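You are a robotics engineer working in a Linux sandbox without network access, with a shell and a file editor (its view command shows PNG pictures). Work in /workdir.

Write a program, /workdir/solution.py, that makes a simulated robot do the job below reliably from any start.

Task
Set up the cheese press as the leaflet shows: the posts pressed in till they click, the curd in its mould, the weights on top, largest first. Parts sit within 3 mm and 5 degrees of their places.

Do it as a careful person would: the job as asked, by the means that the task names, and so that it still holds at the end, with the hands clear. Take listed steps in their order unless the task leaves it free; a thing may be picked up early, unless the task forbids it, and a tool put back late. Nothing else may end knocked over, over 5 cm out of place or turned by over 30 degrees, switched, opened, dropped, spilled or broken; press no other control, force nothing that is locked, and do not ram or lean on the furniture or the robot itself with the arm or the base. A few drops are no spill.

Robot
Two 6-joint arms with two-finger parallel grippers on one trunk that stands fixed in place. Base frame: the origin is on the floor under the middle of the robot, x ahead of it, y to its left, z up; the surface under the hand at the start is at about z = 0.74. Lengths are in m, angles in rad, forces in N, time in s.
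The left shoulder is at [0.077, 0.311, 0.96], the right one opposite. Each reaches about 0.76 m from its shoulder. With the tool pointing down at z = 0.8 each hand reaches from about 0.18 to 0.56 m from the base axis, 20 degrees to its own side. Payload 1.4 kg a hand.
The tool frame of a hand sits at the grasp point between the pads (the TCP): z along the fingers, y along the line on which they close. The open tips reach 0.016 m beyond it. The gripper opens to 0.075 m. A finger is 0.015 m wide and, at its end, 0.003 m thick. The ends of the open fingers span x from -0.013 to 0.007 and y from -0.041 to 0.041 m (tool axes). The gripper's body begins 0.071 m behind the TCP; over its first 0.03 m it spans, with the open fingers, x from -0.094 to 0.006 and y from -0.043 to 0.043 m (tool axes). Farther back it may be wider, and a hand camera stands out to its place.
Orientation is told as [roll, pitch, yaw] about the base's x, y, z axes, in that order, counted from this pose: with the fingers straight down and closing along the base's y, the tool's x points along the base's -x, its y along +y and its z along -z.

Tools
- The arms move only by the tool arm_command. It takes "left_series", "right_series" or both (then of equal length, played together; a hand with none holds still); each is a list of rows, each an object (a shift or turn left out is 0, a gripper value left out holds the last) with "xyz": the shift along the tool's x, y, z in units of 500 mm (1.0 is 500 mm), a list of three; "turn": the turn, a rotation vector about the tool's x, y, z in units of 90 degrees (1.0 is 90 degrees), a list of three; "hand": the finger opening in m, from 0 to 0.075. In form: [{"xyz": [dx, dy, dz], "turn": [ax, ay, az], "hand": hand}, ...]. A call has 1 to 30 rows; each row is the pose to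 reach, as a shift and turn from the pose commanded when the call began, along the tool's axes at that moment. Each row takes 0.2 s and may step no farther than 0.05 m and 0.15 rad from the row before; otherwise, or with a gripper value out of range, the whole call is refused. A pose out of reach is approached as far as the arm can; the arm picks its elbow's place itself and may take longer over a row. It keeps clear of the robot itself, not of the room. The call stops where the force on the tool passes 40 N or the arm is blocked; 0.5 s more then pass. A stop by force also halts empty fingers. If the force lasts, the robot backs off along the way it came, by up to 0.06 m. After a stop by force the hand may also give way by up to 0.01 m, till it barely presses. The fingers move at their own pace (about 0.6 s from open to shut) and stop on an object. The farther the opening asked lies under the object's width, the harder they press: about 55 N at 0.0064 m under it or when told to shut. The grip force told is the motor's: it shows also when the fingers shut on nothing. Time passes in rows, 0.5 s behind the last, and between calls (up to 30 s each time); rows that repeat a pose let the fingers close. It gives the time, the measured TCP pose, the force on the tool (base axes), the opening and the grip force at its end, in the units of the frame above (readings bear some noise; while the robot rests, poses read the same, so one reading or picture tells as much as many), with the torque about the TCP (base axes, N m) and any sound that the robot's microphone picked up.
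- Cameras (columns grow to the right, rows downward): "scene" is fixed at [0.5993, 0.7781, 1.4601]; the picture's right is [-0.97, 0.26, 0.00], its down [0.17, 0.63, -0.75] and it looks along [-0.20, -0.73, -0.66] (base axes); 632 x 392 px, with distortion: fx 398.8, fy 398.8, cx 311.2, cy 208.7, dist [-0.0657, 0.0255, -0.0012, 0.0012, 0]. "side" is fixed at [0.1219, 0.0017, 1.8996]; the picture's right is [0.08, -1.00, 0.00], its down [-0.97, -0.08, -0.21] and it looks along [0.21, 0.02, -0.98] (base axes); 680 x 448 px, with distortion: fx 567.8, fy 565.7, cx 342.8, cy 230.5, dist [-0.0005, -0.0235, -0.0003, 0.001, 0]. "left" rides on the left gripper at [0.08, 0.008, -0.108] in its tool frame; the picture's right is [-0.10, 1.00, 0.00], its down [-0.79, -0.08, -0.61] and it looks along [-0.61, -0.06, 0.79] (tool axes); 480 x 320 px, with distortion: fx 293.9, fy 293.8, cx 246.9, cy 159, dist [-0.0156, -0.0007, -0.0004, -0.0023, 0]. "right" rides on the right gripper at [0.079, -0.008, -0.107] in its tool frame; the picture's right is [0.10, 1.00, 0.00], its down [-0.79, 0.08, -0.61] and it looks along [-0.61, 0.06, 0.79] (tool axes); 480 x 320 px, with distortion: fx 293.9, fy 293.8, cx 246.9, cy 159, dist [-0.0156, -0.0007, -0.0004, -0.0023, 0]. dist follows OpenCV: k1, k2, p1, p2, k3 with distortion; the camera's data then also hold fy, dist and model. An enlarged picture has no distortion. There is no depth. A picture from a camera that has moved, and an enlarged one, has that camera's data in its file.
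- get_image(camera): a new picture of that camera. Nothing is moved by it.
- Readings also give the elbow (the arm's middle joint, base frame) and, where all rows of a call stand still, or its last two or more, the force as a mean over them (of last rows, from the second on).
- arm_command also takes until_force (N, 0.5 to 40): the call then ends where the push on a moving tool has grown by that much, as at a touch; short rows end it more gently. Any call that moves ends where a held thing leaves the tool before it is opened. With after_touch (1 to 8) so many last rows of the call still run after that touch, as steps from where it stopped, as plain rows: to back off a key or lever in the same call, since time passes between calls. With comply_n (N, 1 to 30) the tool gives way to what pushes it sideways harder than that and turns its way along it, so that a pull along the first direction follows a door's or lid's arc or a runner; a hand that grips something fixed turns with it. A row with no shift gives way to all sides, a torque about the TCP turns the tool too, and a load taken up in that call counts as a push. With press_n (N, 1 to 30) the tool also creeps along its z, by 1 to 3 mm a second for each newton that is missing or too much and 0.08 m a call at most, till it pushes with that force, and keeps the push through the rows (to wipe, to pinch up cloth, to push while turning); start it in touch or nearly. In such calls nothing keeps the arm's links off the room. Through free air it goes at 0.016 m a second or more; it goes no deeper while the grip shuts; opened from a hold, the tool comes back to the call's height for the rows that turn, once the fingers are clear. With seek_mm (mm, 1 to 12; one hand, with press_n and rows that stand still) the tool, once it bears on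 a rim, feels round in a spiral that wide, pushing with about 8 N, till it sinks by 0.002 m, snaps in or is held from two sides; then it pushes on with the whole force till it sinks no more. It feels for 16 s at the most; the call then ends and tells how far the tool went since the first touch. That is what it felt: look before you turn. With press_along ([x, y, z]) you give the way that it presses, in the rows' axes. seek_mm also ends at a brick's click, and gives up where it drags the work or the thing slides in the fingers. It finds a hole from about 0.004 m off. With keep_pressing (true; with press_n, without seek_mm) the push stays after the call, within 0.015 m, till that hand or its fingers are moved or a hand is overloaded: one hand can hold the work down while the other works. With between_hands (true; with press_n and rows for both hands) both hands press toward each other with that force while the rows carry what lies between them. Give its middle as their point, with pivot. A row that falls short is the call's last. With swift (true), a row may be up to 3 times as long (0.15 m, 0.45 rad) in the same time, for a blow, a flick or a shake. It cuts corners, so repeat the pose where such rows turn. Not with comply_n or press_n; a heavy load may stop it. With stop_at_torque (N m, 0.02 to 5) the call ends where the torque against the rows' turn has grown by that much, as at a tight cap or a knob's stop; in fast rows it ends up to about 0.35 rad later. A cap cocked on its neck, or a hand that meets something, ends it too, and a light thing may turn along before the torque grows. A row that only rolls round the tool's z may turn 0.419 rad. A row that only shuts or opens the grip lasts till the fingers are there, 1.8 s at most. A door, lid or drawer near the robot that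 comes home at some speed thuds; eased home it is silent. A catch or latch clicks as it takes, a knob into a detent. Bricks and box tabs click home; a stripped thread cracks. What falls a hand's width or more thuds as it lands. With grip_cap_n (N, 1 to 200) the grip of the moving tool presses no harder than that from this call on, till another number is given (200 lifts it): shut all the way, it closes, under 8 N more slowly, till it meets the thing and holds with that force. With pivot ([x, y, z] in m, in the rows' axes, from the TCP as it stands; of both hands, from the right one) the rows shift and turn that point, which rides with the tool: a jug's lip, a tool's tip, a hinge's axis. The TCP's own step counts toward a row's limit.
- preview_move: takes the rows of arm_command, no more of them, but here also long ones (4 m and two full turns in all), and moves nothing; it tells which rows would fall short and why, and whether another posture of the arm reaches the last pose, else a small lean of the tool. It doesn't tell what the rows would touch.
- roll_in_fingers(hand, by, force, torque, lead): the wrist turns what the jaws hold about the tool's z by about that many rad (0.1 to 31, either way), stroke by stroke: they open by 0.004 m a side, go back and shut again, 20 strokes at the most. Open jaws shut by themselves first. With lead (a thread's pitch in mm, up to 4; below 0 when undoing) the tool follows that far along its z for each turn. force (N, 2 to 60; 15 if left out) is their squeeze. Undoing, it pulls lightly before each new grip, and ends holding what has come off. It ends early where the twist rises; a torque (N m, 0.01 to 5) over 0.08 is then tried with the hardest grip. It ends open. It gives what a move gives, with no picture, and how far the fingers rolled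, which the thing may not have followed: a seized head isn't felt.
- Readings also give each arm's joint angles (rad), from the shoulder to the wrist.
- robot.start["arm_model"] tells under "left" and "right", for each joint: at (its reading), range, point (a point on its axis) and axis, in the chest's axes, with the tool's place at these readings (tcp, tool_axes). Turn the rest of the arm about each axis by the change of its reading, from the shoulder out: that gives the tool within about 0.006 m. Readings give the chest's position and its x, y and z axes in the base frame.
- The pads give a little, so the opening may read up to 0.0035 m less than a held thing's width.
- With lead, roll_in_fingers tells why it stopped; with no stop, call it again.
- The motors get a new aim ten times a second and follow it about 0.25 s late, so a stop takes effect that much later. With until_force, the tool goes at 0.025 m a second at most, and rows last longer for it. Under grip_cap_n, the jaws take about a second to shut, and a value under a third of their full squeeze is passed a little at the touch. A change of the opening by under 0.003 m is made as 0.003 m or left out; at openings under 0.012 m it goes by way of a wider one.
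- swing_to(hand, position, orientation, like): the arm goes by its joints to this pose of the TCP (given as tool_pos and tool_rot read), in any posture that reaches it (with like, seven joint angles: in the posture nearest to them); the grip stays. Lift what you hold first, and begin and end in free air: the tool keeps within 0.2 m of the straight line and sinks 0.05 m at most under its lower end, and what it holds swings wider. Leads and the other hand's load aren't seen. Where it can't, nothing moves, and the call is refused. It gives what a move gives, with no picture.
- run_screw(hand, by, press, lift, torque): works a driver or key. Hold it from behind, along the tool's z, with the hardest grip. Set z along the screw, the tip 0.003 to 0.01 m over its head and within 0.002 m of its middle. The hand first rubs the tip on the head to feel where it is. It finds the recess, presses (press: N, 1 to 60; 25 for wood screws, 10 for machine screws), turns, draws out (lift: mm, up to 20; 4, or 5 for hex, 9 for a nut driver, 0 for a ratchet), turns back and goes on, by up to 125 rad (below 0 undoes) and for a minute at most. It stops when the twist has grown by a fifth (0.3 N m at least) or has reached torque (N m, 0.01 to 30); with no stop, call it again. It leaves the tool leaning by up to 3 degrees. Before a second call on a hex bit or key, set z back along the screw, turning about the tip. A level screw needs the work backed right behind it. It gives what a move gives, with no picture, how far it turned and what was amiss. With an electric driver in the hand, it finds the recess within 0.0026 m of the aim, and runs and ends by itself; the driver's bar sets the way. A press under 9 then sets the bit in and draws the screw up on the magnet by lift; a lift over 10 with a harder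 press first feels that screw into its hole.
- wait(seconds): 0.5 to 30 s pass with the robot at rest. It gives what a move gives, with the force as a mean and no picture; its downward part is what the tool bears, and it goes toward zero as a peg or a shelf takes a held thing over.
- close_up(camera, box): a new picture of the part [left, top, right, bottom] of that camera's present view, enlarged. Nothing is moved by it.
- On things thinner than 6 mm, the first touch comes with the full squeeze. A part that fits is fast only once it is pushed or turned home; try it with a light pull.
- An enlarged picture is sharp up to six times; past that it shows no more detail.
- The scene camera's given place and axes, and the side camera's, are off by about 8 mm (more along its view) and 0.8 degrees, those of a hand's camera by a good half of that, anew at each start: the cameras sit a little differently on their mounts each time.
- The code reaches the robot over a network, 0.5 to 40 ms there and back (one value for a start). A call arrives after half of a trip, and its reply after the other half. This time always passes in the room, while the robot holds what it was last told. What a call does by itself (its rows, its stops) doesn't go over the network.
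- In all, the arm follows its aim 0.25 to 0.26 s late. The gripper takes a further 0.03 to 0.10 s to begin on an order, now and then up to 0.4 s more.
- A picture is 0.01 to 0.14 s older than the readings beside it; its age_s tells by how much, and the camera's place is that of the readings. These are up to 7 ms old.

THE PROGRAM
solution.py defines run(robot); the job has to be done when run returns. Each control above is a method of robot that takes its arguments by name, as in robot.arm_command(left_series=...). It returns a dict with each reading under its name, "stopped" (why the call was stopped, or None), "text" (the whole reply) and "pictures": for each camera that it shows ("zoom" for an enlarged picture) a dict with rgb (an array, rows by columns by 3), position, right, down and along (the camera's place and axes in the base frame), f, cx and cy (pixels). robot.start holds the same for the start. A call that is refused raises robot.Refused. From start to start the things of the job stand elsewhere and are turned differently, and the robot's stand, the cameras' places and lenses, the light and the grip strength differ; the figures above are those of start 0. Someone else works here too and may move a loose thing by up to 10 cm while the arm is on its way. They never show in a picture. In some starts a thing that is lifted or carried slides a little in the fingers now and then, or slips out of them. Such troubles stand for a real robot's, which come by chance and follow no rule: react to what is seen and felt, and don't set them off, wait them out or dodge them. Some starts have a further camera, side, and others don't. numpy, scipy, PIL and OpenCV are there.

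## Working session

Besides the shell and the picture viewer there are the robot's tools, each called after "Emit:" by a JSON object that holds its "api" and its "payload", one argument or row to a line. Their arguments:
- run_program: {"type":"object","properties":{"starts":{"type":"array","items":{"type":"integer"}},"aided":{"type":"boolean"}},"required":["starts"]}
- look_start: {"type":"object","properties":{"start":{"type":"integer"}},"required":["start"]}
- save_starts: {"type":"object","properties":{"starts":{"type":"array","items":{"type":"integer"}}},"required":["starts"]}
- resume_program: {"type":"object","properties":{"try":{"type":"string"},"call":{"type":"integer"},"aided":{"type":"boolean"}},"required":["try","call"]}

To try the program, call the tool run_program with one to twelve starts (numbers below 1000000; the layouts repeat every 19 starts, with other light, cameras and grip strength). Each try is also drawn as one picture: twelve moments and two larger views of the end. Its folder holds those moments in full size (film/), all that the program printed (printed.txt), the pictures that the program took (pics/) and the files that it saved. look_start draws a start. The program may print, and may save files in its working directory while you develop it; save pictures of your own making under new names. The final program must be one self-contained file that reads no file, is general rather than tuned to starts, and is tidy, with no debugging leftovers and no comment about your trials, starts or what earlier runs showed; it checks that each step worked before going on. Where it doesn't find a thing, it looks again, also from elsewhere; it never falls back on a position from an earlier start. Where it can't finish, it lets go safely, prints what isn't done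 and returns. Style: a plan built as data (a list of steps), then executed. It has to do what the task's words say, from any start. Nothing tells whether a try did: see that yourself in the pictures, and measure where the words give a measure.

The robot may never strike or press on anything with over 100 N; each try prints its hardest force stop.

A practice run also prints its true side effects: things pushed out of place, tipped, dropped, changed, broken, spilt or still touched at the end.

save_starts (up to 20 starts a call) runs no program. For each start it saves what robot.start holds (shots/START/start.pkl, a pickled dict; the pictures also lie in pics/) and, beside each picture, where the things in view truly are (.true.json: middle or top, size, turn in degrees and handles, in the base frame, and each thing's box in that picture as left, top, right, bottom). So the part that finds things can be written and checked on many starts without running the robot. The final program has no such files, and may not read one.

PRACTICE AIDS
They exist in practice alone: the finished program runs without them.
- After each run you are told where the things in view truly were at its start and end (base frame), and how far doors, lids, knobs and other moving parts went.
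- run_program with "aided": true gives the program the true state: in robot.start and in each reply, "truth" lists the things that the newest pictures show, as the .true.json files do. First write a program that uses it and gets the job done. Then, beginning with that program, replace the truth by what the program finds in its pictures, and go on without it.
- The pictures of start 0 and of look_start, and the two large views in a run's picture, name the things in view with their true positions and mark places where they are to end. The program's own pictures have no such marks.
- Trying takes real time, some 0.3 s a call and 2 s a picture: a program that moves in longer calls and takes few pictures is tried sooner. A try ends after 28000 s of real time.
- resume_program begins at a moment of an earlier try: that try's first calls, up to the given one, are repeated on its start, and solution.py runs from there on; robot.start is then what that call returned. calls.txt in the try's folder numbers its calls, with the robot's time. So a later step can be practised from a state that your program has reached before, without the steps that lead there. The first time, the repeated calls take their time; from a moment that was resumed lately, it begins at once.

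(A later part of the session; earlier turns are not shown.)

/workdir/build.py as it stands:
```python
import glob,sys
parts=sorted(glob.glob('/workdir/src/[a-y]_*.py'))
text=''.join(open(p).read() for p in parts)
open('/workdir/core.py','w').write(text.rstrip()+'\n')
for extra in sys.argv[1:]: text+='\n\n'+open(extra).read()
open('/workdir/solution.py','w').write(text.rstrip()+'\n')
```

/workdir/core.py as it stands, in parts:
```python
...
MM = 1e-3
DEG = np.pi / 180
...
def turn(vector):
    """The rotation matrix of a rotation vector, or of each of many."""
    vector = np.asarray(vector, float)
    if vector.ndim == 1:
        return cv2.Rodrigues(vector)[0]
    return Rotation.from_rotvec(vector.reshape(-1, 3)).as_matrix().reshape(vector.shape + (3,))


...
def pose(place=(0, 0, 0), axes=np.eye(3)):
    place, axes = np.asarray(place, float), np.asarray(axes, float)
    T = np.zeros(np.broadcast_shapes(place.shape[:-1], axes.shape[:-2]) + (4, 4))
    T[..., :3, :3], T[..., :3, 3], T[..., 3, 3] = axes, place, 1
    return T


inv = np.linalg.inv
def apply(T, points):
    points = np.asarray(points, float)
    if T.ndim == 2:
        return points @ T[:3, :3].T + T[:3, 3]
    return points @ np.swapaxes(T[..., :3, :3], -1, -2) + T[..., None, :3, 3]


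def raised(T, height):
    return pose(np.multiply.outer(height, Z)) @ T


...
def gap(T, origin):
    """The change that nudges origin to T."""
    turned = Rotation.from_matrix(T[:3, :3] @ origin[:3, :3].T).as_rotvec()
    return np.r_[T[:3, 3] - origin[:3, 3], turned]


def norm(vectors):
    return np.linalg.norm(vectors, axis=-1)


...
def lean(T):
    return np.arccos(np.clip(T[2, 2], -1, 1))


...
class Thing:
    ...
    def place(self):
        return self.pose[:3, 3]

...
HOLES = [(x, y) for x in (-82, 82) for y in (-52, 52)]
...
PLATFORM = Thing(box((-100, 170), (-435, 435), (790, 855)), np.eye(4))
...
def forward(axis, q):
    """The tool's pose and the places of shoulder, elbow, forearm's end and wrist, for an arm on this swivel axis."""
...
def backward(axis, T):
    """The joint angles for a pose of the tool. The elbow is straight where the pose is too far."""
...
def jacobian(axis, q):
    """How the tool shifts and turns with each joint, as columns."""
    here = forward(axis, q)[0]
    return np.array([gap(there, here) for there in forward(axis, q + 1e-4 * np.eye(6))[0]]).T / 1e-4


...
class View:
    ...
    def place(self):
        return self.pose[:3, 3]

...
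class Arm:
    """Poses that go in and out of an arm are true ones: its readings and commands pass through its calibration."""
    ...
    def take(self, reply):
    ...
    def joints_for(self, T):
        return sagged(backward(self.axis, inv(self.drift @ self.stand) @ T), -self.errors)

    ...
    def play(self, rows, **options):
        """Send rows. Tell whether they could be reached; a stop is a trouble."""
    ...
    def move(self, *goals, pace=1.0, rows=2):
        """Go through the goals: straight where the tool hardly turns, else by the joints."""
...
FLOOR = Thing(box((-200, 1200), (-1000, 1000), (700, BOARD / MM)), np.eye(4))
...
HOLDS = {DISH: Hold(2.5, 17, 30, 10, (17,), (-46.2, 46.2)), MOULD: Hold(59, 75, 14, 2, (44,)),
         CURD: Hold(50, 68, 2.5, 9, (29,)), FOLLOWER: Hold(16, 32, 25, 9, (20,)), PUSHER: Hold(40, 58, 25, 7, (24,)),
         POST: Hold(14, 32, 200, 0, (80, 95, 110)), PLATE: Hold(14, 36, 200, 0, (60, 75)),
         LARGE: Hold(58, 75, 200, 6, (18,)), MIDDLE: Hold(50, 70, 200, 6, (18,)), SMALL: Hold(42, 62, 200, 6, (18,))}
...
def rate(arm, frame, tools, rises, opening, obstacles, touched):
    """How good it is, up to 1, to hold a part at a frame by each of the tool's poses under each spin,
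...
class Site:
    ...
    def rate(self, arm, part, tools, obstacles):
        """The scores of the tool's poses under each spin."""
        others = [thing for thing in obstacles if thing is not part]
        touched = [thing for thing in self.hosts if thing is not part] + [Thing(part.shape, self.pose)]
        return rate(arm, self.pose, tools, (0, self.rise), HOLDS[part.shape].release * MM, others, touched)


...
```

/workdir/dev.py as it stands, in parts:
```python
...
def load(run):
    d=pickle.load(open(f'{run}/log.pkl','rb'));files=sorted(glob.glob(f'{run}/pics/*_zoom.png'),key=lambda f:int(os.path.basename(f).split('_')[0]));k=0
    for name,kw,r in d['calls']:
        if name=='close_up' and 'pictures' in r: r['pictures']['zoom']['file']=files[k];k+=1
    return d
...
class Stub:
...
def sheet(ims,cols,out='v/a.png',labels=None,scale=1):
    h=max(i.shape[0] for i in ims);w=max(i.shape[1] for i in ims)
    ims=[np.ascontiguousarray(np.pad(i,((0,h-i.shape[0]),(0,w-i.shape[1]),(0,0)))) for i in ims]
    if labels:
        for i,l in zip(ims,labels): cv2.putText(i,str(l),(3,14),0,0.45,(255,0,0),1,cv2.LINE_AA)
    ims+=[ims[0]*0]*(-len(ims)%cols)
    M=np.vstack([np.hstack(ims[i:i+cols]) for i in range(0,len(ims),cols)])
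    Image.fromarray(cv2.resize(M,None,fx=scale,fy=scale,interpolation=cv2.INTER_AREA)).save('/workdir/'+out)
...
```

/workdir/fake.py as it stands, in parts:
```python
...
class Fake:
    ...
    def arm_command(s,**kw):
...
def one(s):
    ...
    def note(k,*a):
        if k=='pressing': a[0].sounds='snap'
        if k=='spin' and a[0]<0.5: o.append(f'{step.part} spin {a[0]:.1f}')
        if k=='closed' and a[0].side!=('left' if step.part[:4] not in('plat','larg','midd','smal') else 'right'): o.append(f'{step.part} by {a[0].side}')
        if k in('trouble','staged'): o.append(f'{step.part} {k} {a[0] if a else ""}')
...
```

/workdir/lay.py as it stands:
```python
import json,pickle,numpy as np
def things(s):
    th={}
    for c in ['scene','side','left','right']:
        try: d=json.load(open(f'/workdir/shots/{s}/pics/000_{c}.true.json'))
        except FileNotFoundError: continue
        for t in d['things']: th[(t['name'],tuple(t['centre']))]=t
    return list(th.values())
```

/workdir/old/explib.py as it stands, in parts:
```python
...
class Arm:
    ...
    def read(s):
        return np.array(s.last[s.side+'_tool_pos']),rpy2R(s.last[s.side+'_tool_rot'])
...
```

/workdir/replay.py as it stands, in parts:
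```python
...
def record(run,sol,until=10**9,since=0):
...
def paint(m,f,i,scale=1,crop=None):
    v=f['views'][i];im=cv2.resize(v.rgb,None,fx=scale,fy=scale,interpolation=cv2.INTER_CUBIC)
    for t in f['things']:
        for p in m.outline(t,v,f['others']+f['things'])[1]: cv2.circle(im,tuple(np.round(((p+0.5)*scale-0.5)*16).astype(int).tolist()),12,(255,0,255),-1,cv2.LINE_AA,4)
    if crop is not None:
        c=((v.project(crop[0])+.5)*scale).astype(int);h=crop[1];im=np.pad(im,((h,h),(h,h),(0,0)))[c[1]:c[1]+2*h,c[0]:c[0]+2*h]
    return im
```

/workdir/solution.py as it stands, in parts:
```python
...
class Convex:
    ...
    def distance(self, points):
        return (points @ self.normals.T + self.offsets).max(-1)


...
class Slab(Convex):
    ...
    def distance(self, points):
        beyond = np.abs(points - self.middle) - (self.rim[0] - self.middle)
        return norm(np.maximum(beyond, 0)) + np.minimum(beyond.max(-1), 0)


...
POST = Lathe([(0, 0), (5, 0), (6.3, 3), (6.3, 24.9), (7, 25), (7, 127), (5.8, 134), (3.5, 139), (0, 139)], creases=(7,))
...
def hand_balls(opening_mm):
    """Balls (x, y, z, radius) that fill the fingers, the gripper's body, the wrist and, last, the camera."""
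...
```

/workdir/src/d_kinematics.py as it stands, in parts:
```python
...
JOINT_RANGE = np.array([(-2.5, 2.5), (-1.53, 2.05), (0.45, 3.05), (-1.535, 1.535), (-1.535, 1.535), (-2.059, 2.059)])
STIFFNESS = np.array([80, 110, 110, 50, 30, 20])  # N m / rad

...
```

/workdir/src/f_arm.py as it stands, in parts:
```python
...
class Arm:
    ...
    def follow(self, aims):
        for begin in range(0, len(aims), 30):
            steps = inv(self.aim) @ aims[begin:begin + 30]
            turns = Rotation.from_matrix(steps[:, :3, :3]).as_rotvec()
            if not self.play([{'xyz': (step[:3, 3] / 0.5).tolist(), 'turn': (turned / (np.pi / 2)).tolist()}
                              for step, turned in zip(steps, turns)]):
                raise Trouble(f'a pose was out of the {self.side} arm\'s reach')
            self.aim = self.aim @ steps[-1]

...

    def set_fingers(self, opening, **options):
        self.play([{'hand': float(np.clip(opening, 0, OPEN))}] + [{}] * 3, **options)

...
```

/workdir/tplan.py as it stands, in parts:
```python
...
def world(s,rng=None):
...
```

```bash
cd /workdir; grep -A3 "^#18[1-9] down" runs/011_start57/notes.txt | head -8 | cut -c1-170; grep -h "insp" runs/011_start{57,59,60,61,62,63}/notes.txt | awk 'NF>0' | cut -c1-150 | head -0; for s in 57 59 60 61 62 63; do sed -n '/Put curd/,/Put follower/p' runs/011_start$s/notes.txt | grep "insp" | head -2| cut -c1-150; done; grep -h "stopped" runs/011_start63/notes.txt | head -3 | cut -c1-250
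cat > v1.py <<'E'
from replay import *
from dev import sheet
import sys
run=sys.argv[1];calls=eval(sys.argv[2]);sc=float(sys.argv[3]) if len(sys.argv)>3 else 1
m,F,r=record(run,run+'/sol.py',max(calls)+1,min(calls))
ims=[];lab=[]
for c in calls:
    fs=[f for f in F if f['call']==c]
    f=fs[-1] if fs[-1]['who']=='measure' else max(fs,key=lambda f:f['q'][0])
    for i in range(len(f['views'])): ims.append(paint(m,f,i,sc));lab.append(f"{c} {f['who']} {f['q'][0]:.2f}")
sheet(ims,2,labels=lab)
E
OMP_NUM_THREADS=1 python v1.py runs/011_start60 "[355,379]" 1.4
```

```text
#181 down [-0.6 -0.5 48. ] F [-0.3 -0.5  0. ]
#183 down [-0.8  0.4 33.5] F [ 0.1 -0.1 -0.2]
#185 meas 45/56 23/25 127/134 158/165 71/82 75/93 hand [-0.7 -1.2  0.1] off [-1.3 -0.7 33.7] lean 0.6
#189 insp 37/49 14/17 151/157 158/165 132/147 129/140 hand [-0.6 -0.2 -0.4] off [-2.  -1.5  4.5] lean 1.7
#189 trouble it does not sit as it should
#189 insp 37/49 14/17 151/157 158/165 132/147 129/140 hand [-0.6 -0.2 -0.4] off [-2.  -1.5  4.5] lean 1.7
#197 insp 30/35 0/0 186/200 0/0 133/143 0/0 hand [-1.2  1.  -0.6] off [ 2.5  2.1 -4.4] lean 2.2
#205 insp 42/59 6/7 125/126 163/166 143/157 121/133 hand [-0.3 -0.1 -0.6] off [ 1.5 -0.3 -0.9] lean 2.2
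#210 insp 41/47 13/14 99/111 169/188 126/135 144/152 hand [ 0.1 -0.6 -0.3] off [-0.8  0.3 -0.4] lean 2.9
#203 insp 40/54 13/14 133/140 169/172 134/148 120/145 hand [-0.4 -0.3 -0.4] off [-1.8 -3.1  1.9] lean 4.2
#211 insp 27/32 0/0 182/194 0/0 138/143 0/0 hand [-1.1 -1.3 -0.6] off [ 2.5 -4.1 -4.7] lean 1.5
#219 insp 25/30 19/19 91/91 190/191 109/129 151/163 hand [-0.  -0.7 -0.5] off [ 1.  -1.2 -0.3] lean 0.6
#186 insp 26/38 15/15 88/89 166/177 120/138 135/151 hand [-1.3 -2.2  1. ] off [-0.3 -2.6  1.2] lean 2.4
   #313 {'stopped': 'stopped in row 4 (left hand): the arm was blocked; the commanded pose is now the measured one', 'stops so far': '1'}
   #334 {'stopped': 'stopped in row 4 (left hand): the arm was blocked; the commanded pose is now the measured one', 'stops so far': '2'}
   #353 {'stopped': 'stopped in row 4 (left hand): the arm was blocked; the commanded pose is now the measured one', 'stops so far': '3'}
```

View /workdir/v/a.png

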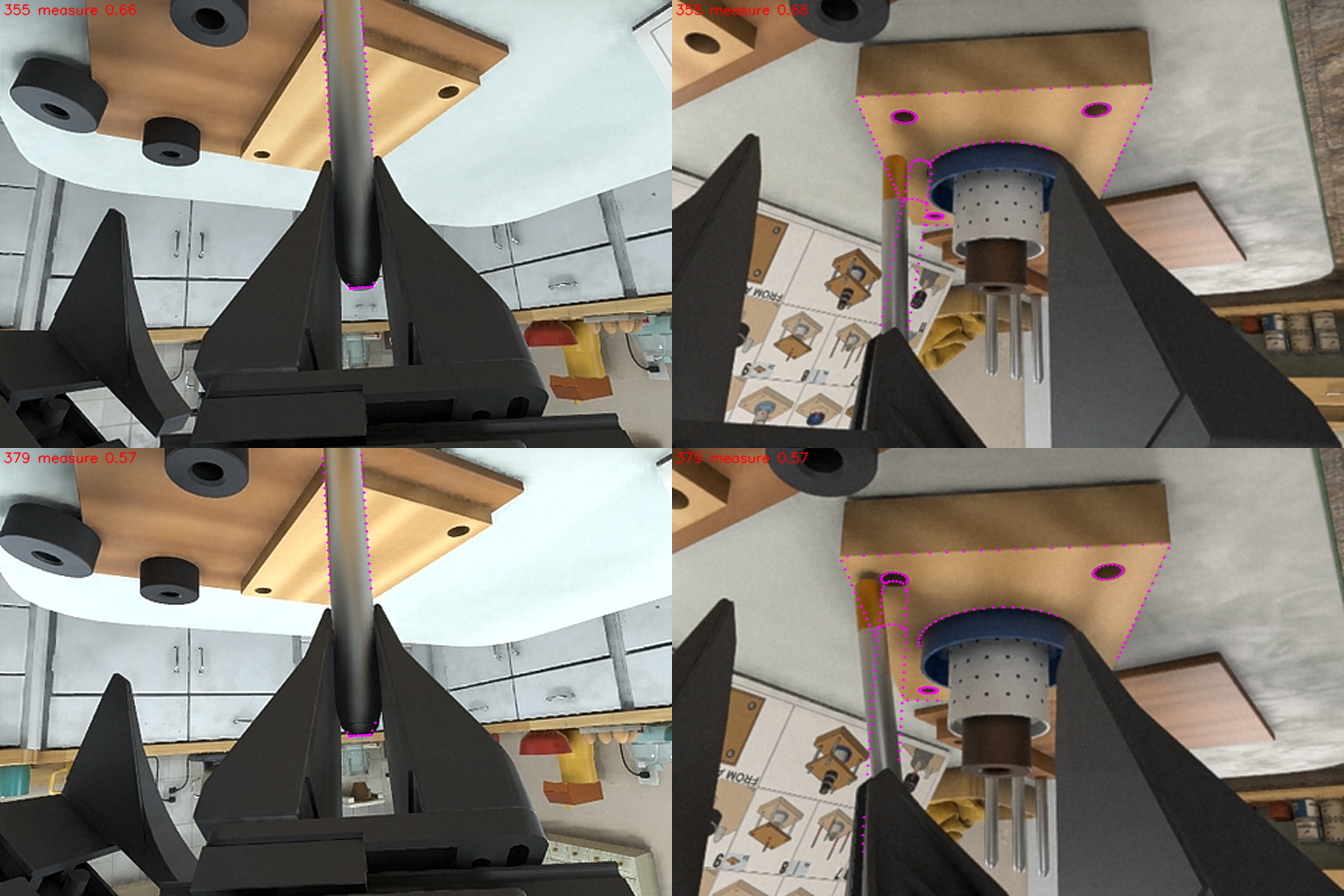

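```bash
cd /workdir; cat > t2.py <<'E'
from dev import *
import sys
def show(run,rng):
    d=pickle.load(open(run+'/log.pkl','rb'));a=Arm(Stub(d['start']),'left');aim=a.reading
    for i,(n,kw,r) in enumerate(d['calls'],1):
        if n!='arm_command': continue
        old=aim;before=a.reading;a.take(r)
        if 'left_series' in kw:
            row=kw['left_series'][-1];aim=aim@pose(np.array(row.get('xyz',[0,0,0]))*.5,turn(np.array(row.get('turn',[0.,0,0]))*np.pi/2))
            if i in rng: print(i,len(kw['left_series']),'lag',(gap(aim,a.reading)*[1e3,1e3,1e3,57,57,57]).round(0),'step',(gap(aim,old)[:3]*1e3).round(0),'q',backward(a.axis,a.reading).round(2),r['left_force'],(r['stopped'] or '')[:60],r.get('heard',''))
            if r['stopped']: aim=a.reading
show('runs/011_start63',[311,312,313,332,333,334,351,352,353]);print();show('runs/011_start62',[344,345,346,347,348,516,517,518,519,548])
d=pickle.load(open('runs/011_start63/log.pkl','rb'));print(d['calls'][312][2]['text'][:900])
E
python t2.py; grep -h -B1 "snap" runs/011_start{59,62}/notes.txt | cut -c1-150 | head -20
```

```text
311 7 lag [-17.  11. -40.   3.   6.   0.] step [-19.  15. -42.] q [-0.63  0.95  1.11  0.21  0.   -0.04] [0.7, -0.8, 6.2]  
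312 5 lag [-34.  24. -73.   7.  10.   0.] step [-16.  12. -35.] q [-0.63  0.95  1.11  0.2  -0.   -0.04] [-0.4, 0.5, 9.3]  
313 4 lag [ -54.   38. -104.   11.   15.   -0.] step [-16.  13. -28.] q [-0.63  0.95  1.11  0.16 -0.   -0.03] [0.3, 0.3, 0.0] stopped in row 4 (left hand): the arm was blocked; the comma 
332 5 lag [-13.   9. -35.   3.   4.  -0.] step [-15.  12. -41.] q [-0.62  1.06  0.82  0.48 -0.01 -0.03] [-2.1, 1.9, 6.5]  
333 5 lag [-30.  24. -67.   7.   9.   0.] step [-16.  12. -34.] q [-0.63  1.05  0.87  0.42 -0.   -0.03] [0.4, -0.7, 12.4]  
334 4 lag [-49.  37. -98.  11.  14.   0.] step [-16.  14. -27.] q [-0.62  1.03  0.9   0.39 -0.01 -0.03] [0.6, -0.7, 1.6] stopped in row 4 (left hand): the arm was blocked; the comma 
351 7 lag [-14.   8. -35.   3.   4.   0.] step [-14.  11. -41.] q [-0.63  1.06  0.82  0.48  0.   -0.03] [5.1, -3.5, 6.1]  
352 5 lag [-30.  21. -67.   6.   9.   0.] step [-16.  10. -34.] q [-0.63  1.05  0.87  0.42  0.   -0.03] [-7.2, 5.0, 9.3]  
353 4 lag [ -51.   35. -100.   10.   15.    0.] step [-15.  13. -27.] q [-0.63  1.04  0.88  0.38  0.   -0.03] [0.9, -0.9, -0.1] stopped in row 4 (left hand): the arm was blocked; the comma 

344 10 lag [-15.  10. -22.   3.   3.  -0.] step [-19.  16. -29.] q [-0.69  0.84  1.16  0.71 -0.01 -0.01] [1.5, -0.9, 5.9]  
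345 4 lag [-27.  19. -42.   5.   7.  -0.] step [-12.  10. -21.] q [-0.69  0.82  1.19  0.67 -0.01 -0.01] [-0.7, 0.5, 10.1]  
346 3 lag [-39.  27. -58.   7.  10.  -0.] step [-11.   9. -17.] q [-0.69  0.82  1.2   0.67 -0.01 -0.01] [-3.8, 3.4, 12.9]  
347 3 lag [-48.  34. -70.   9.  12.  -0.] step [-10.   7. -13.] q [-0.69  0.82  1.2   0.67 -0.   -0.01] [-2.1, 2.8, 16.2]  
348 3 lag [-59.  42. -79.  11.  15.  -0.] step [ -8.   6. -10.] q [-0.69  0.83  1.2   0.65 -0.01 -0.01] [-2.3, 2.3, 17.1]  snap
516 3 lag [  1.  -1. -60.   0.   1.  -0.] step [ 1. -0. -9.] q [-0.41  0.52  1.64  0.76 -0.02 -0.04] [-8.7, 2.7, 29.7]  
517 3 lag [  4.  -2. -65.   0.   1.  -0.] step [ 3. -2. -7.] q [-0.41  0.52  1.65  0.75 -0.02 -0.04] [-10.5, 4.6, 30.6]  
518 3 lag [  6.  -2. -70.   0.   1.   0.] step [ 2. -1. -7.] q [-0.41  0.52  1.66  0.73 -0.03 -0.04] [-10.5, 4.1, 34.3]  
519 3 lag [ 11.  -4. -83.  -0.  -0.   0.] step [ 2. -1. -7.] q [-0.41  0.51  1.65  0.77 -0.02 -0.04] [0.9, -0.8, 1.2] stopped in row 3 (left hand): the force on the tool passed i 
548 3 lag [-22.  10. -69.   2.   6.  -0.] step [-1.  1. -6.] q [-0.4   0.52  1.71  0.65 -0.03 -0.05] [-8.1, 2.2, 36.1]  
t: 433.0
left_tool_pos: [0.5801, -0.0763, 0.8676]
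left_tool_rot: [0.04, -0.911, -0.683]
left_force: [0.3, 0.3, 0.0]
left_wrist_torque: [-0.01, -0.07, -0.03]
left_gripper_width: 0.013
left_finger_force: 56.8
left_joint angles: [0.628, 0.951, 0.0, 1.115, 0.162, 1.569, -0.033]
left_elbow: [0.2499, 0.1621, 1.1128]
right_tool_pos: [0.4873, -0.1983, 0.8898]
right_tool_rot: [0.08, -0.59, 0.84]
right_force: [-0.1, -0.7, 0.5]
right_wrist_torque: [0.0, -0.01, 0.01]
right_gripper_width: 0.0751
right_finger_force: 0.0
right_joint angles: [0.127, 0.445, 0.0, 1.682, 0.597, 1.134, -0.642]
right_elbow: [0.1929, -0.2832, 1.198]
left joints allow a turn about the tool's z of: [1.92, -2.094]
chest position: [0.0, 0.0002, 0.9598]
chest axes: [[1.0, 0.0, 0.0], [0.0, 1.0, 0.0], [0.0, 0.0, 1.0]]
stops so far: 1
stopped in row 4 (left hand): the arm was blocked; the commanded pose is now the measured one
#323 pressing [-3.4  1.5  2.1  0.2  1.  -0. ] W [ 1.1 -2.1  7.5  0.2  0.1  0. ] lag [ 1. 32. 35. 29. -8.  4.] tau [ 0.5  4.2  3.   1.   0.  -0. ]
   #324 {'heard': 'snap'}
--
#381 pressing [-1.7  1.3  4.1  0.2  0.   0.1] W [-5.2  4.1 20.8  0.1  0.   0.1] lag [ -2. 129.  77.  27.   2.   2.] tau [ 0.5  9.7  4.3 -0.9  0.2 -0.1
   #382 {'heard': 'snap'}
--
#347 pressing [-3.2  1.3  3.8  0.2  1.2 -0.2] W [-2.1  2.8 16.2  0.  -0.1 -0. ] lag [ -2. 102.  68.  93. -15.   5.] tau [-0.4  7.9  4.1  0.3 -0.2  0.1
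   #348 {'heard': 'snap'}
--
#399 pressing [ 0.3 -0.4  0.5  0.2  0.   0.1] W [ 2.4 -0.6  6.2  0.   0.1 -0. ] lag [-4. 34. 33. -8.  5.  3.] tau [-0.2  3.1  2.3  0.7 -0.   0. ]
   #400 {'heard': 'snap'}
--
#453 pressing [-0.1 -0.2  0.4 -0.2 -0.2 -0.1] W [ 0.8 -0.9  4.9  0.1  0.  -0. ] lag [-3. 21. 32. -5.  1.  2.] tau [ 0.   2.1  1.6  0.4 -0.   0. ]
   #454 {'heard': 'snap'}
--
#572 pressing [13.3 -4.4 11.  -0.9 -2.8 -0.1] W [-11.5   2.1  29.3   0.1  -0.2   0. ] lag [   5.  119.   51. -197.   -4.   -1.] tau [ 1.  10.1  3.5 -2
   #573 {'stopped': 'stopped in row 3 (left hand): the force on the tool passed its limit at 40 N (the readings are from after the ', 'heard': 'snap',
```

```bash
cd /workdir; cat > exp3.py <<'E'
np.set_printoptions(precision=1, suppress=True, linewidth=200)
class Bare(Arm):
    def __init__(self, robot, side, run, upto):
        self.robot, self.side = robot, side
        self.outward = 1 if side == 'left' else -1
        self.axis = np.array(robot.start['chest position']) + [0.06, 0.3 * self.outward, 0]
        self.errors = np.zeros(7); self.stand = np.eye(4); self.drift = np.eye(4); self.lead = np.zeros(6); self.held = None; self.sounds = ''
        self.take(robot.start); self.aim = self.reading
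def say(a, t):
    r = a.reply; print(t, 'pos', a.reading[:3, 3] * 1e3, 'lag', (gap(a.aim, a.reading) * [1e3, 1e3, 1e3, 57, 57, 57]).round(), 'F', r['left_force'], r.get('heard', ''), (r['stopped'] or '')[:70])
K = np.array([80, 75, 68, 12, 12, 12])
def run(robot):
    a = Bare(robot, 'left', 0, 0); goal = a.reading
    push = jacobian(a.axis, a.joints_for(goal)).T @ np.r_[-Z, 0 * Z] / K
    print(push * 1e3)
    try:
        for f in (5, 8, 9, 10, 11, 12, 13, 14, 15, 16, 17, 18, 20):
            a.lead = f * push; a.move(goal, pace=0.5, rows=2); say(a, f)
            if a.sounds: break
    except Trouble: say(a, 'stop')
E
python build.py exp3.py
```

```text
(no output)
```

Emit:
{"api": "resume_program", "payload": {
  "try": "011_start63",
  "call": 310,
  "aided": true
}}

```text
start 63: the program ran to its end; ended at 435 s after 6 calls; force stops 0; side effects: cp post3 is still touched; picture: runs/012_start63/film.png
truly, at the start (base frame, m): cheese press base middle [0.525, 0.01, 0.757], turned -90.0 degrees; whey dish middle [0.374, 0.139, 0.758], turned 160.0 degrees; cheese mould middle [0.53, 0.197, 0.777], turned -90.0 degrees; round of curd middle [0.53, 0.422, 0.764], turned -112.0 degrees; follower middle [0.453, 0.378, 0.762], turned -179.0 degrees; pusher block middle [0.518, 0.269, 0.765], turned 150.0 degrees; pressing plate middle [0.574, -0.262, 0.799], turned -91.0 degrees; large press weight middle [0.437, -0.256, 0.762], turned -91.0 degrees; middle press weight middle [0.348, -0.322, 0.758], turned -140.0 degrees; small press weight middle [0.439, -0.167, 0.762], turned -91.0 degrees; press post middle [0.61, 0.37, 0.818], turned -90.0 degrees; press post middle [0.61, 0.31, 0.818], turned -90.0 degrees; press post middle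 [0.61, 0.25, 0.818], turned -90.0 degrees; press post middle [0.61, 0.19, 0.818], turned -90.0 degrees; right cheese board middle [0.512, -0.261, 0.744], turned -91.0 degrees; left cheese board middle [0.505, 0.28, 0.755], turned -90.0 degrees
truly, at the end (base frame, m): cheese press base middle [0.525, 0.01, 0.757], turned -90.0 degrees; whey dish middle [0.526, 0.009, 0.78], turned -125.0 degrees; cheese mould middle [0.526, 0.009, 0.801], turned -121.0 degrees; round of curd middle [0.527, 0.009, 0.795], turned -156.0 degrees; follower middle [0.526, 0.009, 0.827], turned 144.0 degrees; pusher block middle [0.526, 0.009, 0.839], turned 127.0 degrees; pressing plate middle [0.574, -0.262, 0.799], turned -91.0 degrees; large press weight middle [0.437, -0.256, 0.762], turned -91.0 degrees; middle press weight middle [0.348, -0.322, 0.758], turned -140.0 degrees; small press weight middle [0.439, -0.167, 0.762], turned -91.0 degrees; press post middle [0.61, 0.37, 0.818], turned -90.0 degrees; press post middle [0.61, 0.31, 0.818], turned -90.0 degrees; press post middle [0.61, 0.25, 0.818], turned -90.0 degrees; press post middle [0.577, -0.073, 0.826], turned -110.0 degrees; right cheese board middle [0.512, -0.261, 0.744], turned -91.0 degrees; cheese press leaflet middle [0.787, -0.004, 0.873], turned -86.0 degrees
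[ 0.   8.3  5.8 11.9 -0.2  0.1]
5 pos [576.7 -75.5 865.6] lag [-19.  13. -41.   4.   6.  -0.] F [-4.8, 3.1, 4.0]  
8 pos [576.7 -76.5 865. ] lag [-32.  23. -65.   7.   9.  -0.] F [1.9, -1.7, 9.0]  
9 pos [576.8 -76.3 864.6] lag [-37.  26. -73.   8.  10.  -0.] F [1.0, -0.1, 10.0]  
10 pos [576.8 -76.6 863.6] lag [-41.  30. -79.   8.  11.  -0.] F [-6.2, 4.7, 10.6]  
11 pos [576.9 -75.5 863.5] lag [-46.  33. -87.   9.  13.  -0.] F [-0.2, 0.4, 12.9]  
stop pos [578.9 -77.8 868.3] lag [0. 0. 0. 0. 0. 0.] F [2.4, -0.5, 0.2]  stopped in row 2 (left hand): the arm was blocked; the commanded pose
```

```bash
cd /workdir; python - <<'E'
s=open('exp3.py').read();s=s[:s.index('    try:')]+'''    try:
        a.lead = 10 * push; a.move(goal, pace=0.5, rows=2); say(a, 10)
        for n in (14, 20, 26):
            way = a.aim[:3, :3].T @ -Z
            a.play([{}] * 15, press_n=n, press_along=way.tolist(), keep_pressing=True); say(a, n); print(a.reply['text'].split('chest axes')[1][50:400])
            if a.sounds: break
    except Trouble: say(a, 'stop')
'''
open('exp3.py','w').write(s)
E
python build.py exp3.py
```

```text
(no output)
```

Emit:
{"api": "resume_program", "payload": {
  "try": "011_start63",
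  "call": 310
}}

```text
start 63: the program ran to its end; ended at 440 s after 4 calls; force stops 0; side effects: cp post3 is still touched; picture: runs/013_start63/film.png
truly, at the start (base frame, m): cheese press base middle [0.525, 0.01, 0.757], turned -90.0 degrees; whey dish middle [0.374, 0.139, 0.758], turned 160.0 degrees; cheese mould middle [0.53, 0.197, 0.777], turned -90.0 degrees; round of curd middle [0.53, 0.422, 0.764], turned -112.0 degrees; follower middle [0.453, 0.378, 0.762], turned -179.0 degrees; pusher block middle [0.518, 0.269, 0.765], turned 150.0 degrees; pressing plate middle [0.574, -0.262, 0.799], turned -91.0 degrees; large press weight middle [0.437, -0.256, 0.762], turned -91.0 degrees; middle press weight middle [0.348, -0.322, 0.758], turned -140.0 degrees; small press weight middle [0.439, -0.167, 0.762], turned -91.0 degrees; press post middle [0.61, 0.37, 0.818], turned -90.0 degrees; press post middle [0.61, 0.31, 0.818], turned -90.0 degrees; press post middle [0.61, 0.25, 0.818], turned -90.0 degrees; press post middle [0.61, 0.19, 0.818], turned -90.0 degrees; right cheese board middle [0.512, -0.261, 0.744], turned -91.0 degrees; left cheese board middle [0.505, 0.28, 0.755], turned -90.0 degrees
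truly, at the end (base frame, m): cheese press base middle [0.526, 0.009, 0.757], turned -90.0 degrees; whey dish middle [0.526, 0.009, 0.78], turned -125.0 degrees; cheese mould middle [0.526, 0.009, 0.801], turned -121.0 degrees; follower middle [0.526, 0.009, 0.827], turned 144.0 degrees; pusher block middle [0.527, 0.008, 0.839], turned 127.0 degrees; pressing plate middle [0.574, -0.262, 0.799], turned -91.0 degrees; large press weight middle [0.437, -0.256, 0.762], turned -91.0 degrees; middle press weight middle [0.348, -0.322, 0.758], turned -140.0 degrees; small press weight middle [0.439, -0.167, 0.762], turned -91.0 degrees; press post middle [0.61, 0.37, 0.818], turned -90.0 degrees; press post middle [0.61, 0.31, 0.818], turned -90.0 degrees; press post middle [0.61, 0.25, 0.818], turned -90.0 degrees; press post middle [0.581, -0.075, 0.825], turned -110.0 degrees; right cheese board middle [0.512, -0.261, 0.744], turned -91.0 degrees; cheese press leaflet middle [0.787, -0.004, 0.873], turned -86.0 degrees; left cheese board middle [0.505, 0.28, 0.755], turned -90.0 degrees
[ 0.   8.3  5.8 11.9 -0.2  0.1]
10 pos [576.9 -76.4 863.8] lag [-41.  30. -80.   9.  12.   0.] F [-1.8, 1.1, 9.6]  
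14 pos [579.9 -80.4 862.7] lag [-44.  34. -78.   9.  13.  -0.] F [-0.9, 3.0, 14.2]  
03, 0.0001, 1.0]]
20 pos [581.4 -80.  861.6] lag [-46.  34. -77.  10.  13.  -0.] F [-6.5, 5.3, 19.2]  
05, 0.0002, 1.0]]
stop pos [584.9 -80.3 866.8] lag [0. 0. 0. 0. 0. 0.] F [-3.8, 2.7, 4.7]  stopped in row 15 (left hand): the arm was blocked; the commanded pose
```

```bash
cd /workdir; python - <<'E'
s=open('exp3.py').read();s=s[:s.index('    try:')]+'''    for top in (15, 20, 25):
      try:
        a.lead = 10 * push; a.move(goal, pace=0.5, rows=2); say(a, 10)
        step = inv(a.aim) @ forward(a.axis, a.joints_for(goal) + top * push)[0]
        row = {'xyz': (step[:3, 3] / 0.5).tolist(), 'turn': (Rotation.from_matrix(step[:3, :3]).as_rotvec() / (np.pi / 2)).tolist()}
        t = a.reply['t']
        a.play([row, row], swift=True); say(a, top); break
      except Trouble: say(a, 'stop %d %.1f' % (top, a.reply['t'] - t))
      if a.sounds: break
'''
open('exp3.py','w').write(s)
E
python build.py exp3.py
cat > t3.py <<'E'
from tplan import *
for s in range(19):
    B=world(s)['base'].pose;H=apply(B,np.c_[HOLES,np.zeros(4)]*MM)
    L,R=norm(H[:,:2]-[.06,.3]),norm(H[:,:2]-[.06,-.3]);print(s,B[:2,3].round(2),'left max %.2f'%L.max(),'nearer max %.2f'%np.minimum(L,R).max(),end=' | ' if s%2==0 else '\n')
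E
python t3.py
```

```text
0 [ 0.36 -0.04] left max 0.54 nearer max 0.48 | 1 [0.28 0.07] left max 0.42 nearer max 0.41
2 [ 0.43 -0.  ] left max 0.57 nearer max 0.50 | 3 [ 0.36 -0.11] left max 0.59 nearer max 0.45
4 [0.36 0.02] left max 0.50 nearer max 0.42 | 5 [0.44 0.05] left max 0.53 nearer max 0.49
6 [0.52 0.01] left max 0.64 nearer max 0.57 | 7 [0.42 0.01] left max 0.56 nearer max 0.48
8 [0.41 0.01] left max 0.55 nearer max 0.46 | 9 [0.3  0.08] left max 0.42 nearer max 0.42
10 [0.44 0.05] left max 0.54 nearer max 0.53 | 11 [0.46 0.02] left max 0.58 nearer max 0.52
12 [ 0.37 -0.01] left max 0.53 nearer max 0.47 | 13 [0.42 0.02] left max 0.55 nearer max 0.47
14 [ 0.31 -0.03] left max 0.51 nearer max 0.45 | 15 [0.43 0.11] left max 0.51 nearer max 0.51
16 [0.31 0.11] left max 0.39 nearer max 0.39 | 17 [ 0.37 -0.1 ] left max 0.60 nearer max 0.46
18 [0.46 0.01] left max 0.59 nearer max 0.52 | 
```

Emit:
{"api": "resume_program", "payload": {
  "try": "011_start63",
  "call": 310
}}

```text
start 63: the program ran to its end; ended at 437 s after 5 calls; force stops 0; side effects: cp post3 is still touched; picture: runs/014_start63/film.png
truly, at the start (base frame, m): cheese press base middle [0.525, 0.01, 0.757], turned -90.0 degrees; whey dish middle [0.374, 0.139, 0.758], turned 160.0 degrees; cheese mould middle [0.53, 0.197, 0.777], turned -90.0 degrees; round of curd middle [0.53, 0.422, 0.764], turned -112.0 degrees; follower middle [0.453, 0.378, 0.762], turned -179.0 degrees; pusher block middle [0.518, 0.269, 0.765], turned 150.0 degrees; pressing plate middle [0.574, -0.262, 0.799], turned -91.0 degrees; large press weight middle [0.437, -0.256, 0.762], turned -91.0 degrees; middle press weight middle [0.348, -0.322, 0.758], turned -140.0 degrees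; small press weight middle [0.439, -0.167, 0.762], turned -91.0 degrees; press post middle [0.61, 0.37, 0.818], turned -90.0 degrees; press post middle [0.61, 0.31, 0.818], turned -90.0 degrees; press post middle [0.61, 0.25, 0.818], turned -90.0 degrees; press post middle [0.61, 0.19, 0.818], turned -90.0 degrees; right cheese board middle [0.512, -0.261, 0.744], turned -91.0 degrees; left cheese board middle [0.505, 0.28, 0.755], turned -90.0 degrees
truly, at the end (base frame, m): cheese press base middle [0.525, 0.01, 0.757], turned -90.0 degrees; whey dish middle [0.526, 0.009, 0.78], turned -125.0 degrees; cheese mould middle [0.526, 0.009, 0.801], turned -121.0 degrees; follower middle [0.526, 0.009, 0.827], turned 144.0 degrees; pusher block middle [0.526, 0.009, 0.839], turned 127.0 degrees; pressing plate middle [0.574, -0.262, 0.799], turned -91.0 degrees; large press weight middle [0.437, -0.256, 0.762], turned -91.0 degrees; middle press weight middle [0.348, -0.322, 0.758], turned -140.0 degrees; small press weight middle [0.439, -0.167, 0.762], turned -91.0 degrees; press post middle [0.61, 0.37, 0.818], turned -90.0 degrees; press post middle [0.61, 0.31, 0.818], turned -90.0 degrees; press post middle [0.61, 0.25, 0.818], turned -90.0 degrees; press post middle [0.577, -0.072, 0.825], turned -110.0 degrees; right cheese board middle [0.512, -0.261, 0.744], turned -91.0 degrees; cheese press leaflet middle [0.787, -0.004, 0.873], turned -86.0 degrees; left cheese board middle [0.505, 0.28, 0.755], turned -90.0 degrees
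[ 0.   8.3  5.8 11.9 -0.2  0.1]
10 pos [576.1 -76.1 864.1] lag [-41.  30. -80.   9.  12.   0.] F [1.6, -1.3, 11.3]  
stop 15 1.5 pos [578.7 -77.8 868. ] lag [0. 0. 0. 0. 0. 0.] F [1.0, -0.7, 0.2]  stopped in row 2 (left hand): the arm was blocked; the commanded pose 
stop 20 4.1 pos [580.1 -78.3 868.4] lag [0. 0. 0. 0. 0. 0.] F [1.0, -0.7, 0.2]  stopped in row 8 (left hand): the arm was blocked; the commanded pose 
10 pos [577.9 -76.7 863.8] lag [-42.  30. -80.   9.  12.   0.] F [2.4, -1.6, 11.1]  
stop 25 1.2 pos [578.8 -75.6 865.6] lag [0. 0. 0. 0. 0. 0.] F [-8.8, 6.6, -0.5] snap stopped in row 2 (left hand): the arm was blocked; the commanded pose
```

```bash
cd /workdir; cat > t4.py <<'E'
import pickle,glob
for run in sorted(glob.glob('runs/011_*')):
    d=pickle.load(open(run+'/log.pkl','rb'))['calls']
    i=[i for i,(n,kw,r) in enumerate(d) if kw.get('grip_cap_n')==2.5][0]
    print(run[-2:],[(round(r['left_gripper_width']*1e3,1),r['left_finger_force']) for n,kw,r in d[i:i+16] if n=='arm_command'][:7],round(d[i][2]['t']-d[i-1][2]['t'],1))
E
python t4.py; python build.py devlog.py; sed -i "s/        if k=='spin' and a\[0\]<0.5/        if k=='grasp' and a[0].score<0.6: o.append(f'{step.part} g{a[0].score:.1f}')\n        if k=='spin' and a[0]<0.6/" fake.py;  OMP_NUM_THREADS=1 timeout 550 python fake.py "range(19)" | grep -v "\[\]" | cut -c1-200
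```

```text
1 ['small weight trouble the left arm finds no free way', 'FAIL could not put the small weight in its place'] calls 290 t 18
9 ['middle weight g0.4', 'small weight g0.5'] calls 302 t 18
15 ['middle weight g0.2'] calls 302 t 14
17 ['post 1 trouble the right arm finds no free way', 'FAIL could not put the post 1 in its place'] calls 100 t 6
18 ['large weight g0.3'] calls 302 t 13Traceback (most recent call last):
  File "/workdir/t4.py", line 5, in <module>
    print(run[-2:],[(round(r['left_gripper_width']*1e3,1),r['left_finger_force']) for n,kw,r in d[i:i+16] if n=='arm_command'][:7],round(d[i][2]['t']-d[i-1][2]['t'],1))
                                                                                                                                                      ~~~~~~~~~^^^^^
KeyError: 't'
```

```bash
cd /workdir; sed -i "s/,round(d\[i\]\[2\]\['t'\]-d\[i-1\]\[2\]\['t'\],1))/)/" t4.py; python t4.py
cat > t5.py <<'E'
from tplan import *
for s,n in((1,'small'),(1,'middle'),(9,'middle'),(9,'small'),(15,'middle'),(18,'large'),(16,'middle')):
    st=pickle.load(open(f'shots/{s}/start.pkl','rb'));a=Arm(Stub(st),'right');W=world(s);p=W[n];h=HOLDS[p.shape]
    for k in ('plate',)+{'large':(),'middle':('large',),'small':('large','middle')}[n]: W.pop(k)
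    tools=h.tools(np.arange(-35,56,5)*DEG);obs=list(W.values())+[FLOOR,PLATFORM]
    t=rate(a,p.pose,tools,(0,.025,.055),h.opening*MM,obs,[FLOOR,p]).max(1)
    z={'large':128,'middle':155,'small':181}[n]
    q=rate(a,raised(W['base'].pose,z*MM),tools,(0,(86+20+128-z)*MM),h.release*MM,[FLOOR,PLATFORM],[]).max(1)
    print(s,n,p.place.round(2),'lean %.0f'%(lean(p.pose)/DEG),W['base'].place.round(2));print('  take',(t*10).round().clip(-1,9).astype(int));print('  set ',(q*10).round().clip(-1,9).astype(int))
E
python t5.py
```

```text
57 [(48.6, 6.0), (48.6, 6.7), (48.6, 6.0), (48.6, 6.1), (48.6, 6.1), (48.6, 6.4), (48.6, 6.7)]
59 [(48.3, 6.3), (48.3, 6.0), (48.3, 6.4), (48.3, 6.5), (48.3, 6.5), (48.3, 5.8), (48.3, 6.9)]
60 [(48.4, 5.5), (48.4, 5.5), (48.4, 5.6), (48.4, 5.1), (48.4, 5.6), (48.4, 5.4), (48.4, 6.3)]
61 [(49.0, 2.2), (49.0, 1.5), (49.0, 2.1), (49.0, 1.7), (49.0, 2.0), (49.0, 1.6), (49.0, 2.1)]
62 [(48.7, 6.1), (48.7, 5.7), (48.7, 6.1), (48.7, 6.1), (48.7, 5.7), (48.7, 5.8), (48.7, 6.3)]
63 [(48.7, 6.9), (48.7, 7.1), (48.7, 7.0), (48.7, 6.8), (48.7, 7.0), (48.7, 7.0), (48.7, 6.6)]
1 small [ 0.28 -0.14  0.75] lean 0 [0.28 0.07 0.74]
  take [9 9 9 9 9 9 9 9 9 9 9 9 9 9 9 9 9 5 0]
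  set  [ 9  9  9  9  8  4  1 -1 -1  1  9  9  9  9  9  9  9  9  9]
1 middle [ 0.24 -0.33  0.75] lean 0 [0.28 0.07 0.74]
  take [ 9  9  9  9  9  9  9  9  9  9  9  9  9  9  9  8  8  3 -1]
  set  [ 9  9  9  9  8  4  1 -1 -1  1  9  9  9  9  9  9  9  9  9]
9 middle [ 0.21 -0.29  0.75] lean 17 [0.3  0.08 0.74]
  take [ 5  0 -1 -1 -1 -1 -1 -1  0 -1 -1 -1 -1 -1 -1 -1 -1 -1 -1]
  set  [ 9  9  9  8  7  4  0 -1 -1 -1  9  9  9  9  9  9  9  9  9]
9 small [ 0.27 -0.08  0.75] lean 19 [0.3  0.08 0.74]
  take [7 7 7 7 7 6 5 5 5 5 8 9 9 9 9 9 9 9 9]
  set  [ 9  9  9  8  7  4  0 -1 -1 -1  9  9  9  9  9  9  9  9  9]
15 middle [ 0.31 -0.27  0.75] lean 20 [0.43 0.11 0.74]
  take [ 9  9  9  9  9  8  6  5  4  4  3  3  3  3  3  2  1 -1 -1]
  set  [ 2 -1 -1 -1 -1 -1 -1 -1 -1 -1 -1 -1 -1 -1  9  9  9  9  9]
18 large [ 0.31 -0.27  0.75] lean 15 [0.46 0.01 0.74]
  take [ 9  9  9  9  9  9  8  7  6  5  5  5  4  4  4  4  2 -1 -1]
  set  [ 8  8  6  1 -1 -1 -1 -1 -1 -1 -1 -1  9  9  9  9  9  9  9]
16 middle [ 0.2  -0.27  0.75] lean 0 [0.31 0.11 0.74]
  take [ 9  9  9  9  9  8  6  4  0 -1 -1 -1 -1 -1 -1 -1 -1 -1 -1]
  set  [ 9  9  8  4  3 -1 -1 -1 -1 -1 -1  9  9  9  9  9  9  9  9]
```

```bash
cd /workdir; cat > t5.py <<'E'
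from tplan import *
for s in (5,0):
    st=pickle.load(open(f'shots/{s}/start.pkl','rb'));a=Arm(Stub(st),'left');W=world(s);p=W['post0'];h=HOLDS[p.shape]
    for k in ('dish','mould','curd','follower','pusher'): W.pop(k)
    tools=h.tools(np.arange(-35,56,5)*DEG);obs=list(W.values())+[FLOOR,PLATFORM]
    t=rate(a,p.pose,tools,(0,.025,.055),h.opening*MM,obs,[FLOOR,p]).max(1).reshape(-1,3).T
    print((t*10).round().clip(-1,9).astype(int))
    T=p.pose@tools[3*11+1];b=hand_balls(32);d=POST.distance(apply(inv(p.pose),apply(T,b[:,:3])))-b[:,3];i=np.argsort(d+9*MM*(b[:,2]>-.03))[:3];print(b[i]*1e3,d[i]*1e3)
E
python t5.py
cat > exp4.py <<'E'
def run(robot):
    for cap in (1, 1, 1, 1.5, 1.5, 1.5, 2, 2, 2.5, 2.5):
        r = robot.arm_command(left_series=[{'hand': 0}] + [{}] * 3, grip_cap_n=cap)
        print(cap, r['left_finger_force'], r['left_gripper_width'], end=' | ')
        robot.arm_command(left_series=[{'hand': 0.068}] + [{}] * 3)
    print()
    for cap in (2.5, 2.5, 2.5, 2.5):
        robot.arm_command(left_series=[{'hand': 0.053}] + [{}] * 3)
        r = robot.arm_command(left_series=[{'hand': 0}] + [{}] * 3, grip_cap_n=cap)
        print(cap, r['left_finger_force'], r['left_gripper_width'], end=' | ')
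        robot.arm_command(left_series=[{'hand': 0.068}] + [{}] * 3)
    r = robot.arm_command(left_series=[{'hand': 0}] + [{}] * 3, grip_cap_n=12)
    print(12, r['left_finger_force'], r['left_gripper_width'])
    robot.arm_command(left_series=[{'hand': 0.068}] + [{}] * 3)
E
cp exp4.py solution.py; grep -n "closed 48" runs/011_start63/notes.txt
```

```text
[[ 9  9  5  4  3 -1 -1 -1 -1 -1 -1 -1  8  8  8  7  8  8  9]
 [ 9  5  5  4 -1 -1 -1 -1 -1 -1 -1 -1  8  8  9  9  9  9  9]
 [ 7  5  5  4 -1 -1 -1 -1 -1 -1 -1 -1  6  9  9  9  9  9  9]]
[[-15.05  24.15 -35.     8.15]
 [-15.05 -24.15 -35.     8.15]
 [ -1.15  24.15 -35.     8.15]] [ 9.87  9.87 11.38]
[[9 9 9 9 9 8 7 7 7 8 8 8 7 8 8 7 8 8 9]
 [9 9 9 9 9 8 7 7 7 8 9 8 8 8 9 9 9 9 9]
 [9 9 9 9 9 9 9 7 3 9 9 9 9 9 9 9 9 9 9]]
[[-15.05 -24.15 -35.     8.15]
 [-15.05  24.15 -35.     8.15]
 [ -1.15 -24.15 -35.     8.15]] [ 9.87  9.87 11.38]
36:#163 closed 48.7 mm 6.9 N
```

Emit:
{"api": "resume_program", "payload": {
  "try": "011_start63",
  "call": 162
}}

```text
start 63: the program ran to its end; ended at 314 s after 34 calls; force stops 0; side effects: none; picture: runs/015_start63/film.png
truly, at the start (base frame, m): cheese press base middle [0.525, 0.01, 0.757], turned -90.0 degrees; whey dish middle [0.374, 0.139, 0.758], turned 160.0 degrees; cheese mould middle [0.53, 0.197, 0.777], turned -90.0 degrees; round of curd middle [0.53, 0.422, 0.764], turned -112.0 degrees; follower middle [0.453, 0.378, 0.762], turned -179.0 degrees; pusher block middle [0.518, 0.269, 0.765], turned 150.0 degrees; pressing plate middle [0.574, -0.262, 0.799], turned -91.0 degrees; large press weight middle [0.437, -0.256, 0.762], turned -91.0 degrees; middle press weight middle [0.348, -0.322, 0.758], turned -140.0 degrees; small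 press weight middle [0.439, -0.167, 0.762], turned -91.0 degrees; press post middle [0.61, 0.37, 0.818], turned -90.0 degrees; press post middle [0.61, 0.31, 0.818], turned -90.0 degrees; press post middle [0.61, 0.25, 0.818], turned -90.0 degrees; press post middle [0.61, 0.19, 0.818], turned -90.0 degrees; right cheese board middle [0.512, -0.261, 0.744], turned -91.0 degrees; left cheese board middle [0.505, 0.28, 0.755], turned -90.0 degrees
truly, at the end (base frame, m): cheese press base middle [0.525, 0.01, 0.757], turned -90.0 degrees; whey dish middle [0.526, 0.009, 0.78], turned -125.0 degrees; cheese mould middle [0.524, 0.009, 0.801], turned -120.0 degrees; round of curd middle [0.529, 0.423, 0.763], turned -112.0 degrees; follower middle [0.453, 0.378, 0.762], turned -179.0 degrees; pusher block middle [0.518, 0.269, 0.765], turned 150.0 degrees; pressing plate middle [0.574, -0.262, 0.799], turned -91.0 degrees; large press weight middle [0.437, -0.256, 0.762], turned -91.0 degrees; middle press weight middle [0.348, -0.322, 0.758], turned -140.0 degrees; small press weight middle [0.439, -0.167, 0.762], turned -91.0 degrees; press post middle [0.61, 0.37, 0.818], turned -90.0 degrees; press post middle [0.61, 0.31, 0.818], turned -90.0 degrees; press post middle [0.61, 0.25, 0.818], turned -90.0 degrees; press post middle [0.61, 0.19, 0.818], turned -90.0 degrees; left cheese board middle [0.505, 0.28, 0.755], turned -90.0 degrees; ironing basket middle [0.83, 0.487, 0.762], turned 0.0 degrees
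1 6.1 0.0487 | 1 2.0 0.049 | 1 6.1 0.0487 | 1.5 2.2 0.049 | 1.5 6.2 0.0487 | 1.5 2.1 0.049 | 2 6.5 0.0487 | 2 2.6 0.049 | 2.5 6.8 0.0487 | 2.5 7.1 0.0487 | 
2.5 2.4 0.049 | 2.5 5.9 0.0487 | 2.5 5.8 0.0487 | 2.5 6.0 0.0487 | 12 11.7 0.0484
```

```bash
cd /workdir; python - <<'E'
p='src/d_kinematics.py';s=open(p).read()
s=s.replace("STIFFNESS = np.array([80, 110, 110, 50, 30, 20])","STIFFNESS = np.array([80, 75, 68, 12, 12, 12])")
open(p,'w').write(s)
p='src/f_arm.py';s=open(p).read()
s=s.replace('''    def set_fingers(''','''    def push(self, force):
        """Press straight down with about this force, and ease off. Each soft joint is led by what it will give."""
        joints = backward(self.axis, self.aim)
        give = force * jacobian(self.axis, backward(self.axis, self.reading)).T @ np.r_[-Z, 0 * Z] / STIFFNESS
        rising = np.linspace(0, 1, 3 + int(np.abs(give).sum() / 0.05))[1:]
        shares = np.r_[rising, 1, 1, 1, rising[::-1], 0]
        self.follow(forward(self.axis, np.clip(joints + np.outer(shares, give), *JOINT_RANGE.T))[0])

    def set_fingers(''')
s=s.replace("""        for begin in range(0, len(aims), 30):
            steps = inv(self.aim) @ aims[begin:begin + 30]""","""        for begin in range(0, len(aims), 30):
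            steps = inv(self.aim) @ aims[begin:begin + 30]""")
s=s.replace("int(np.abs(give).sum() / 0.05))[1:]","min(int(np.abs(give).sum() / 0.06), 11))[1:]")
open(p,'w').write(s)
s=open('exp3.py').read();s=s[:s.index('    for top in')]+'''    for f in (12, 16, 20, 24, 28, 32, 36):
        try: a.push(f); say(a, f)
        except Trouble: say(a, 'stop %d' % f)
'''
open('exp3.py','w').write(s)
E
python build.py exp3.py
```

```text
(no output)
```

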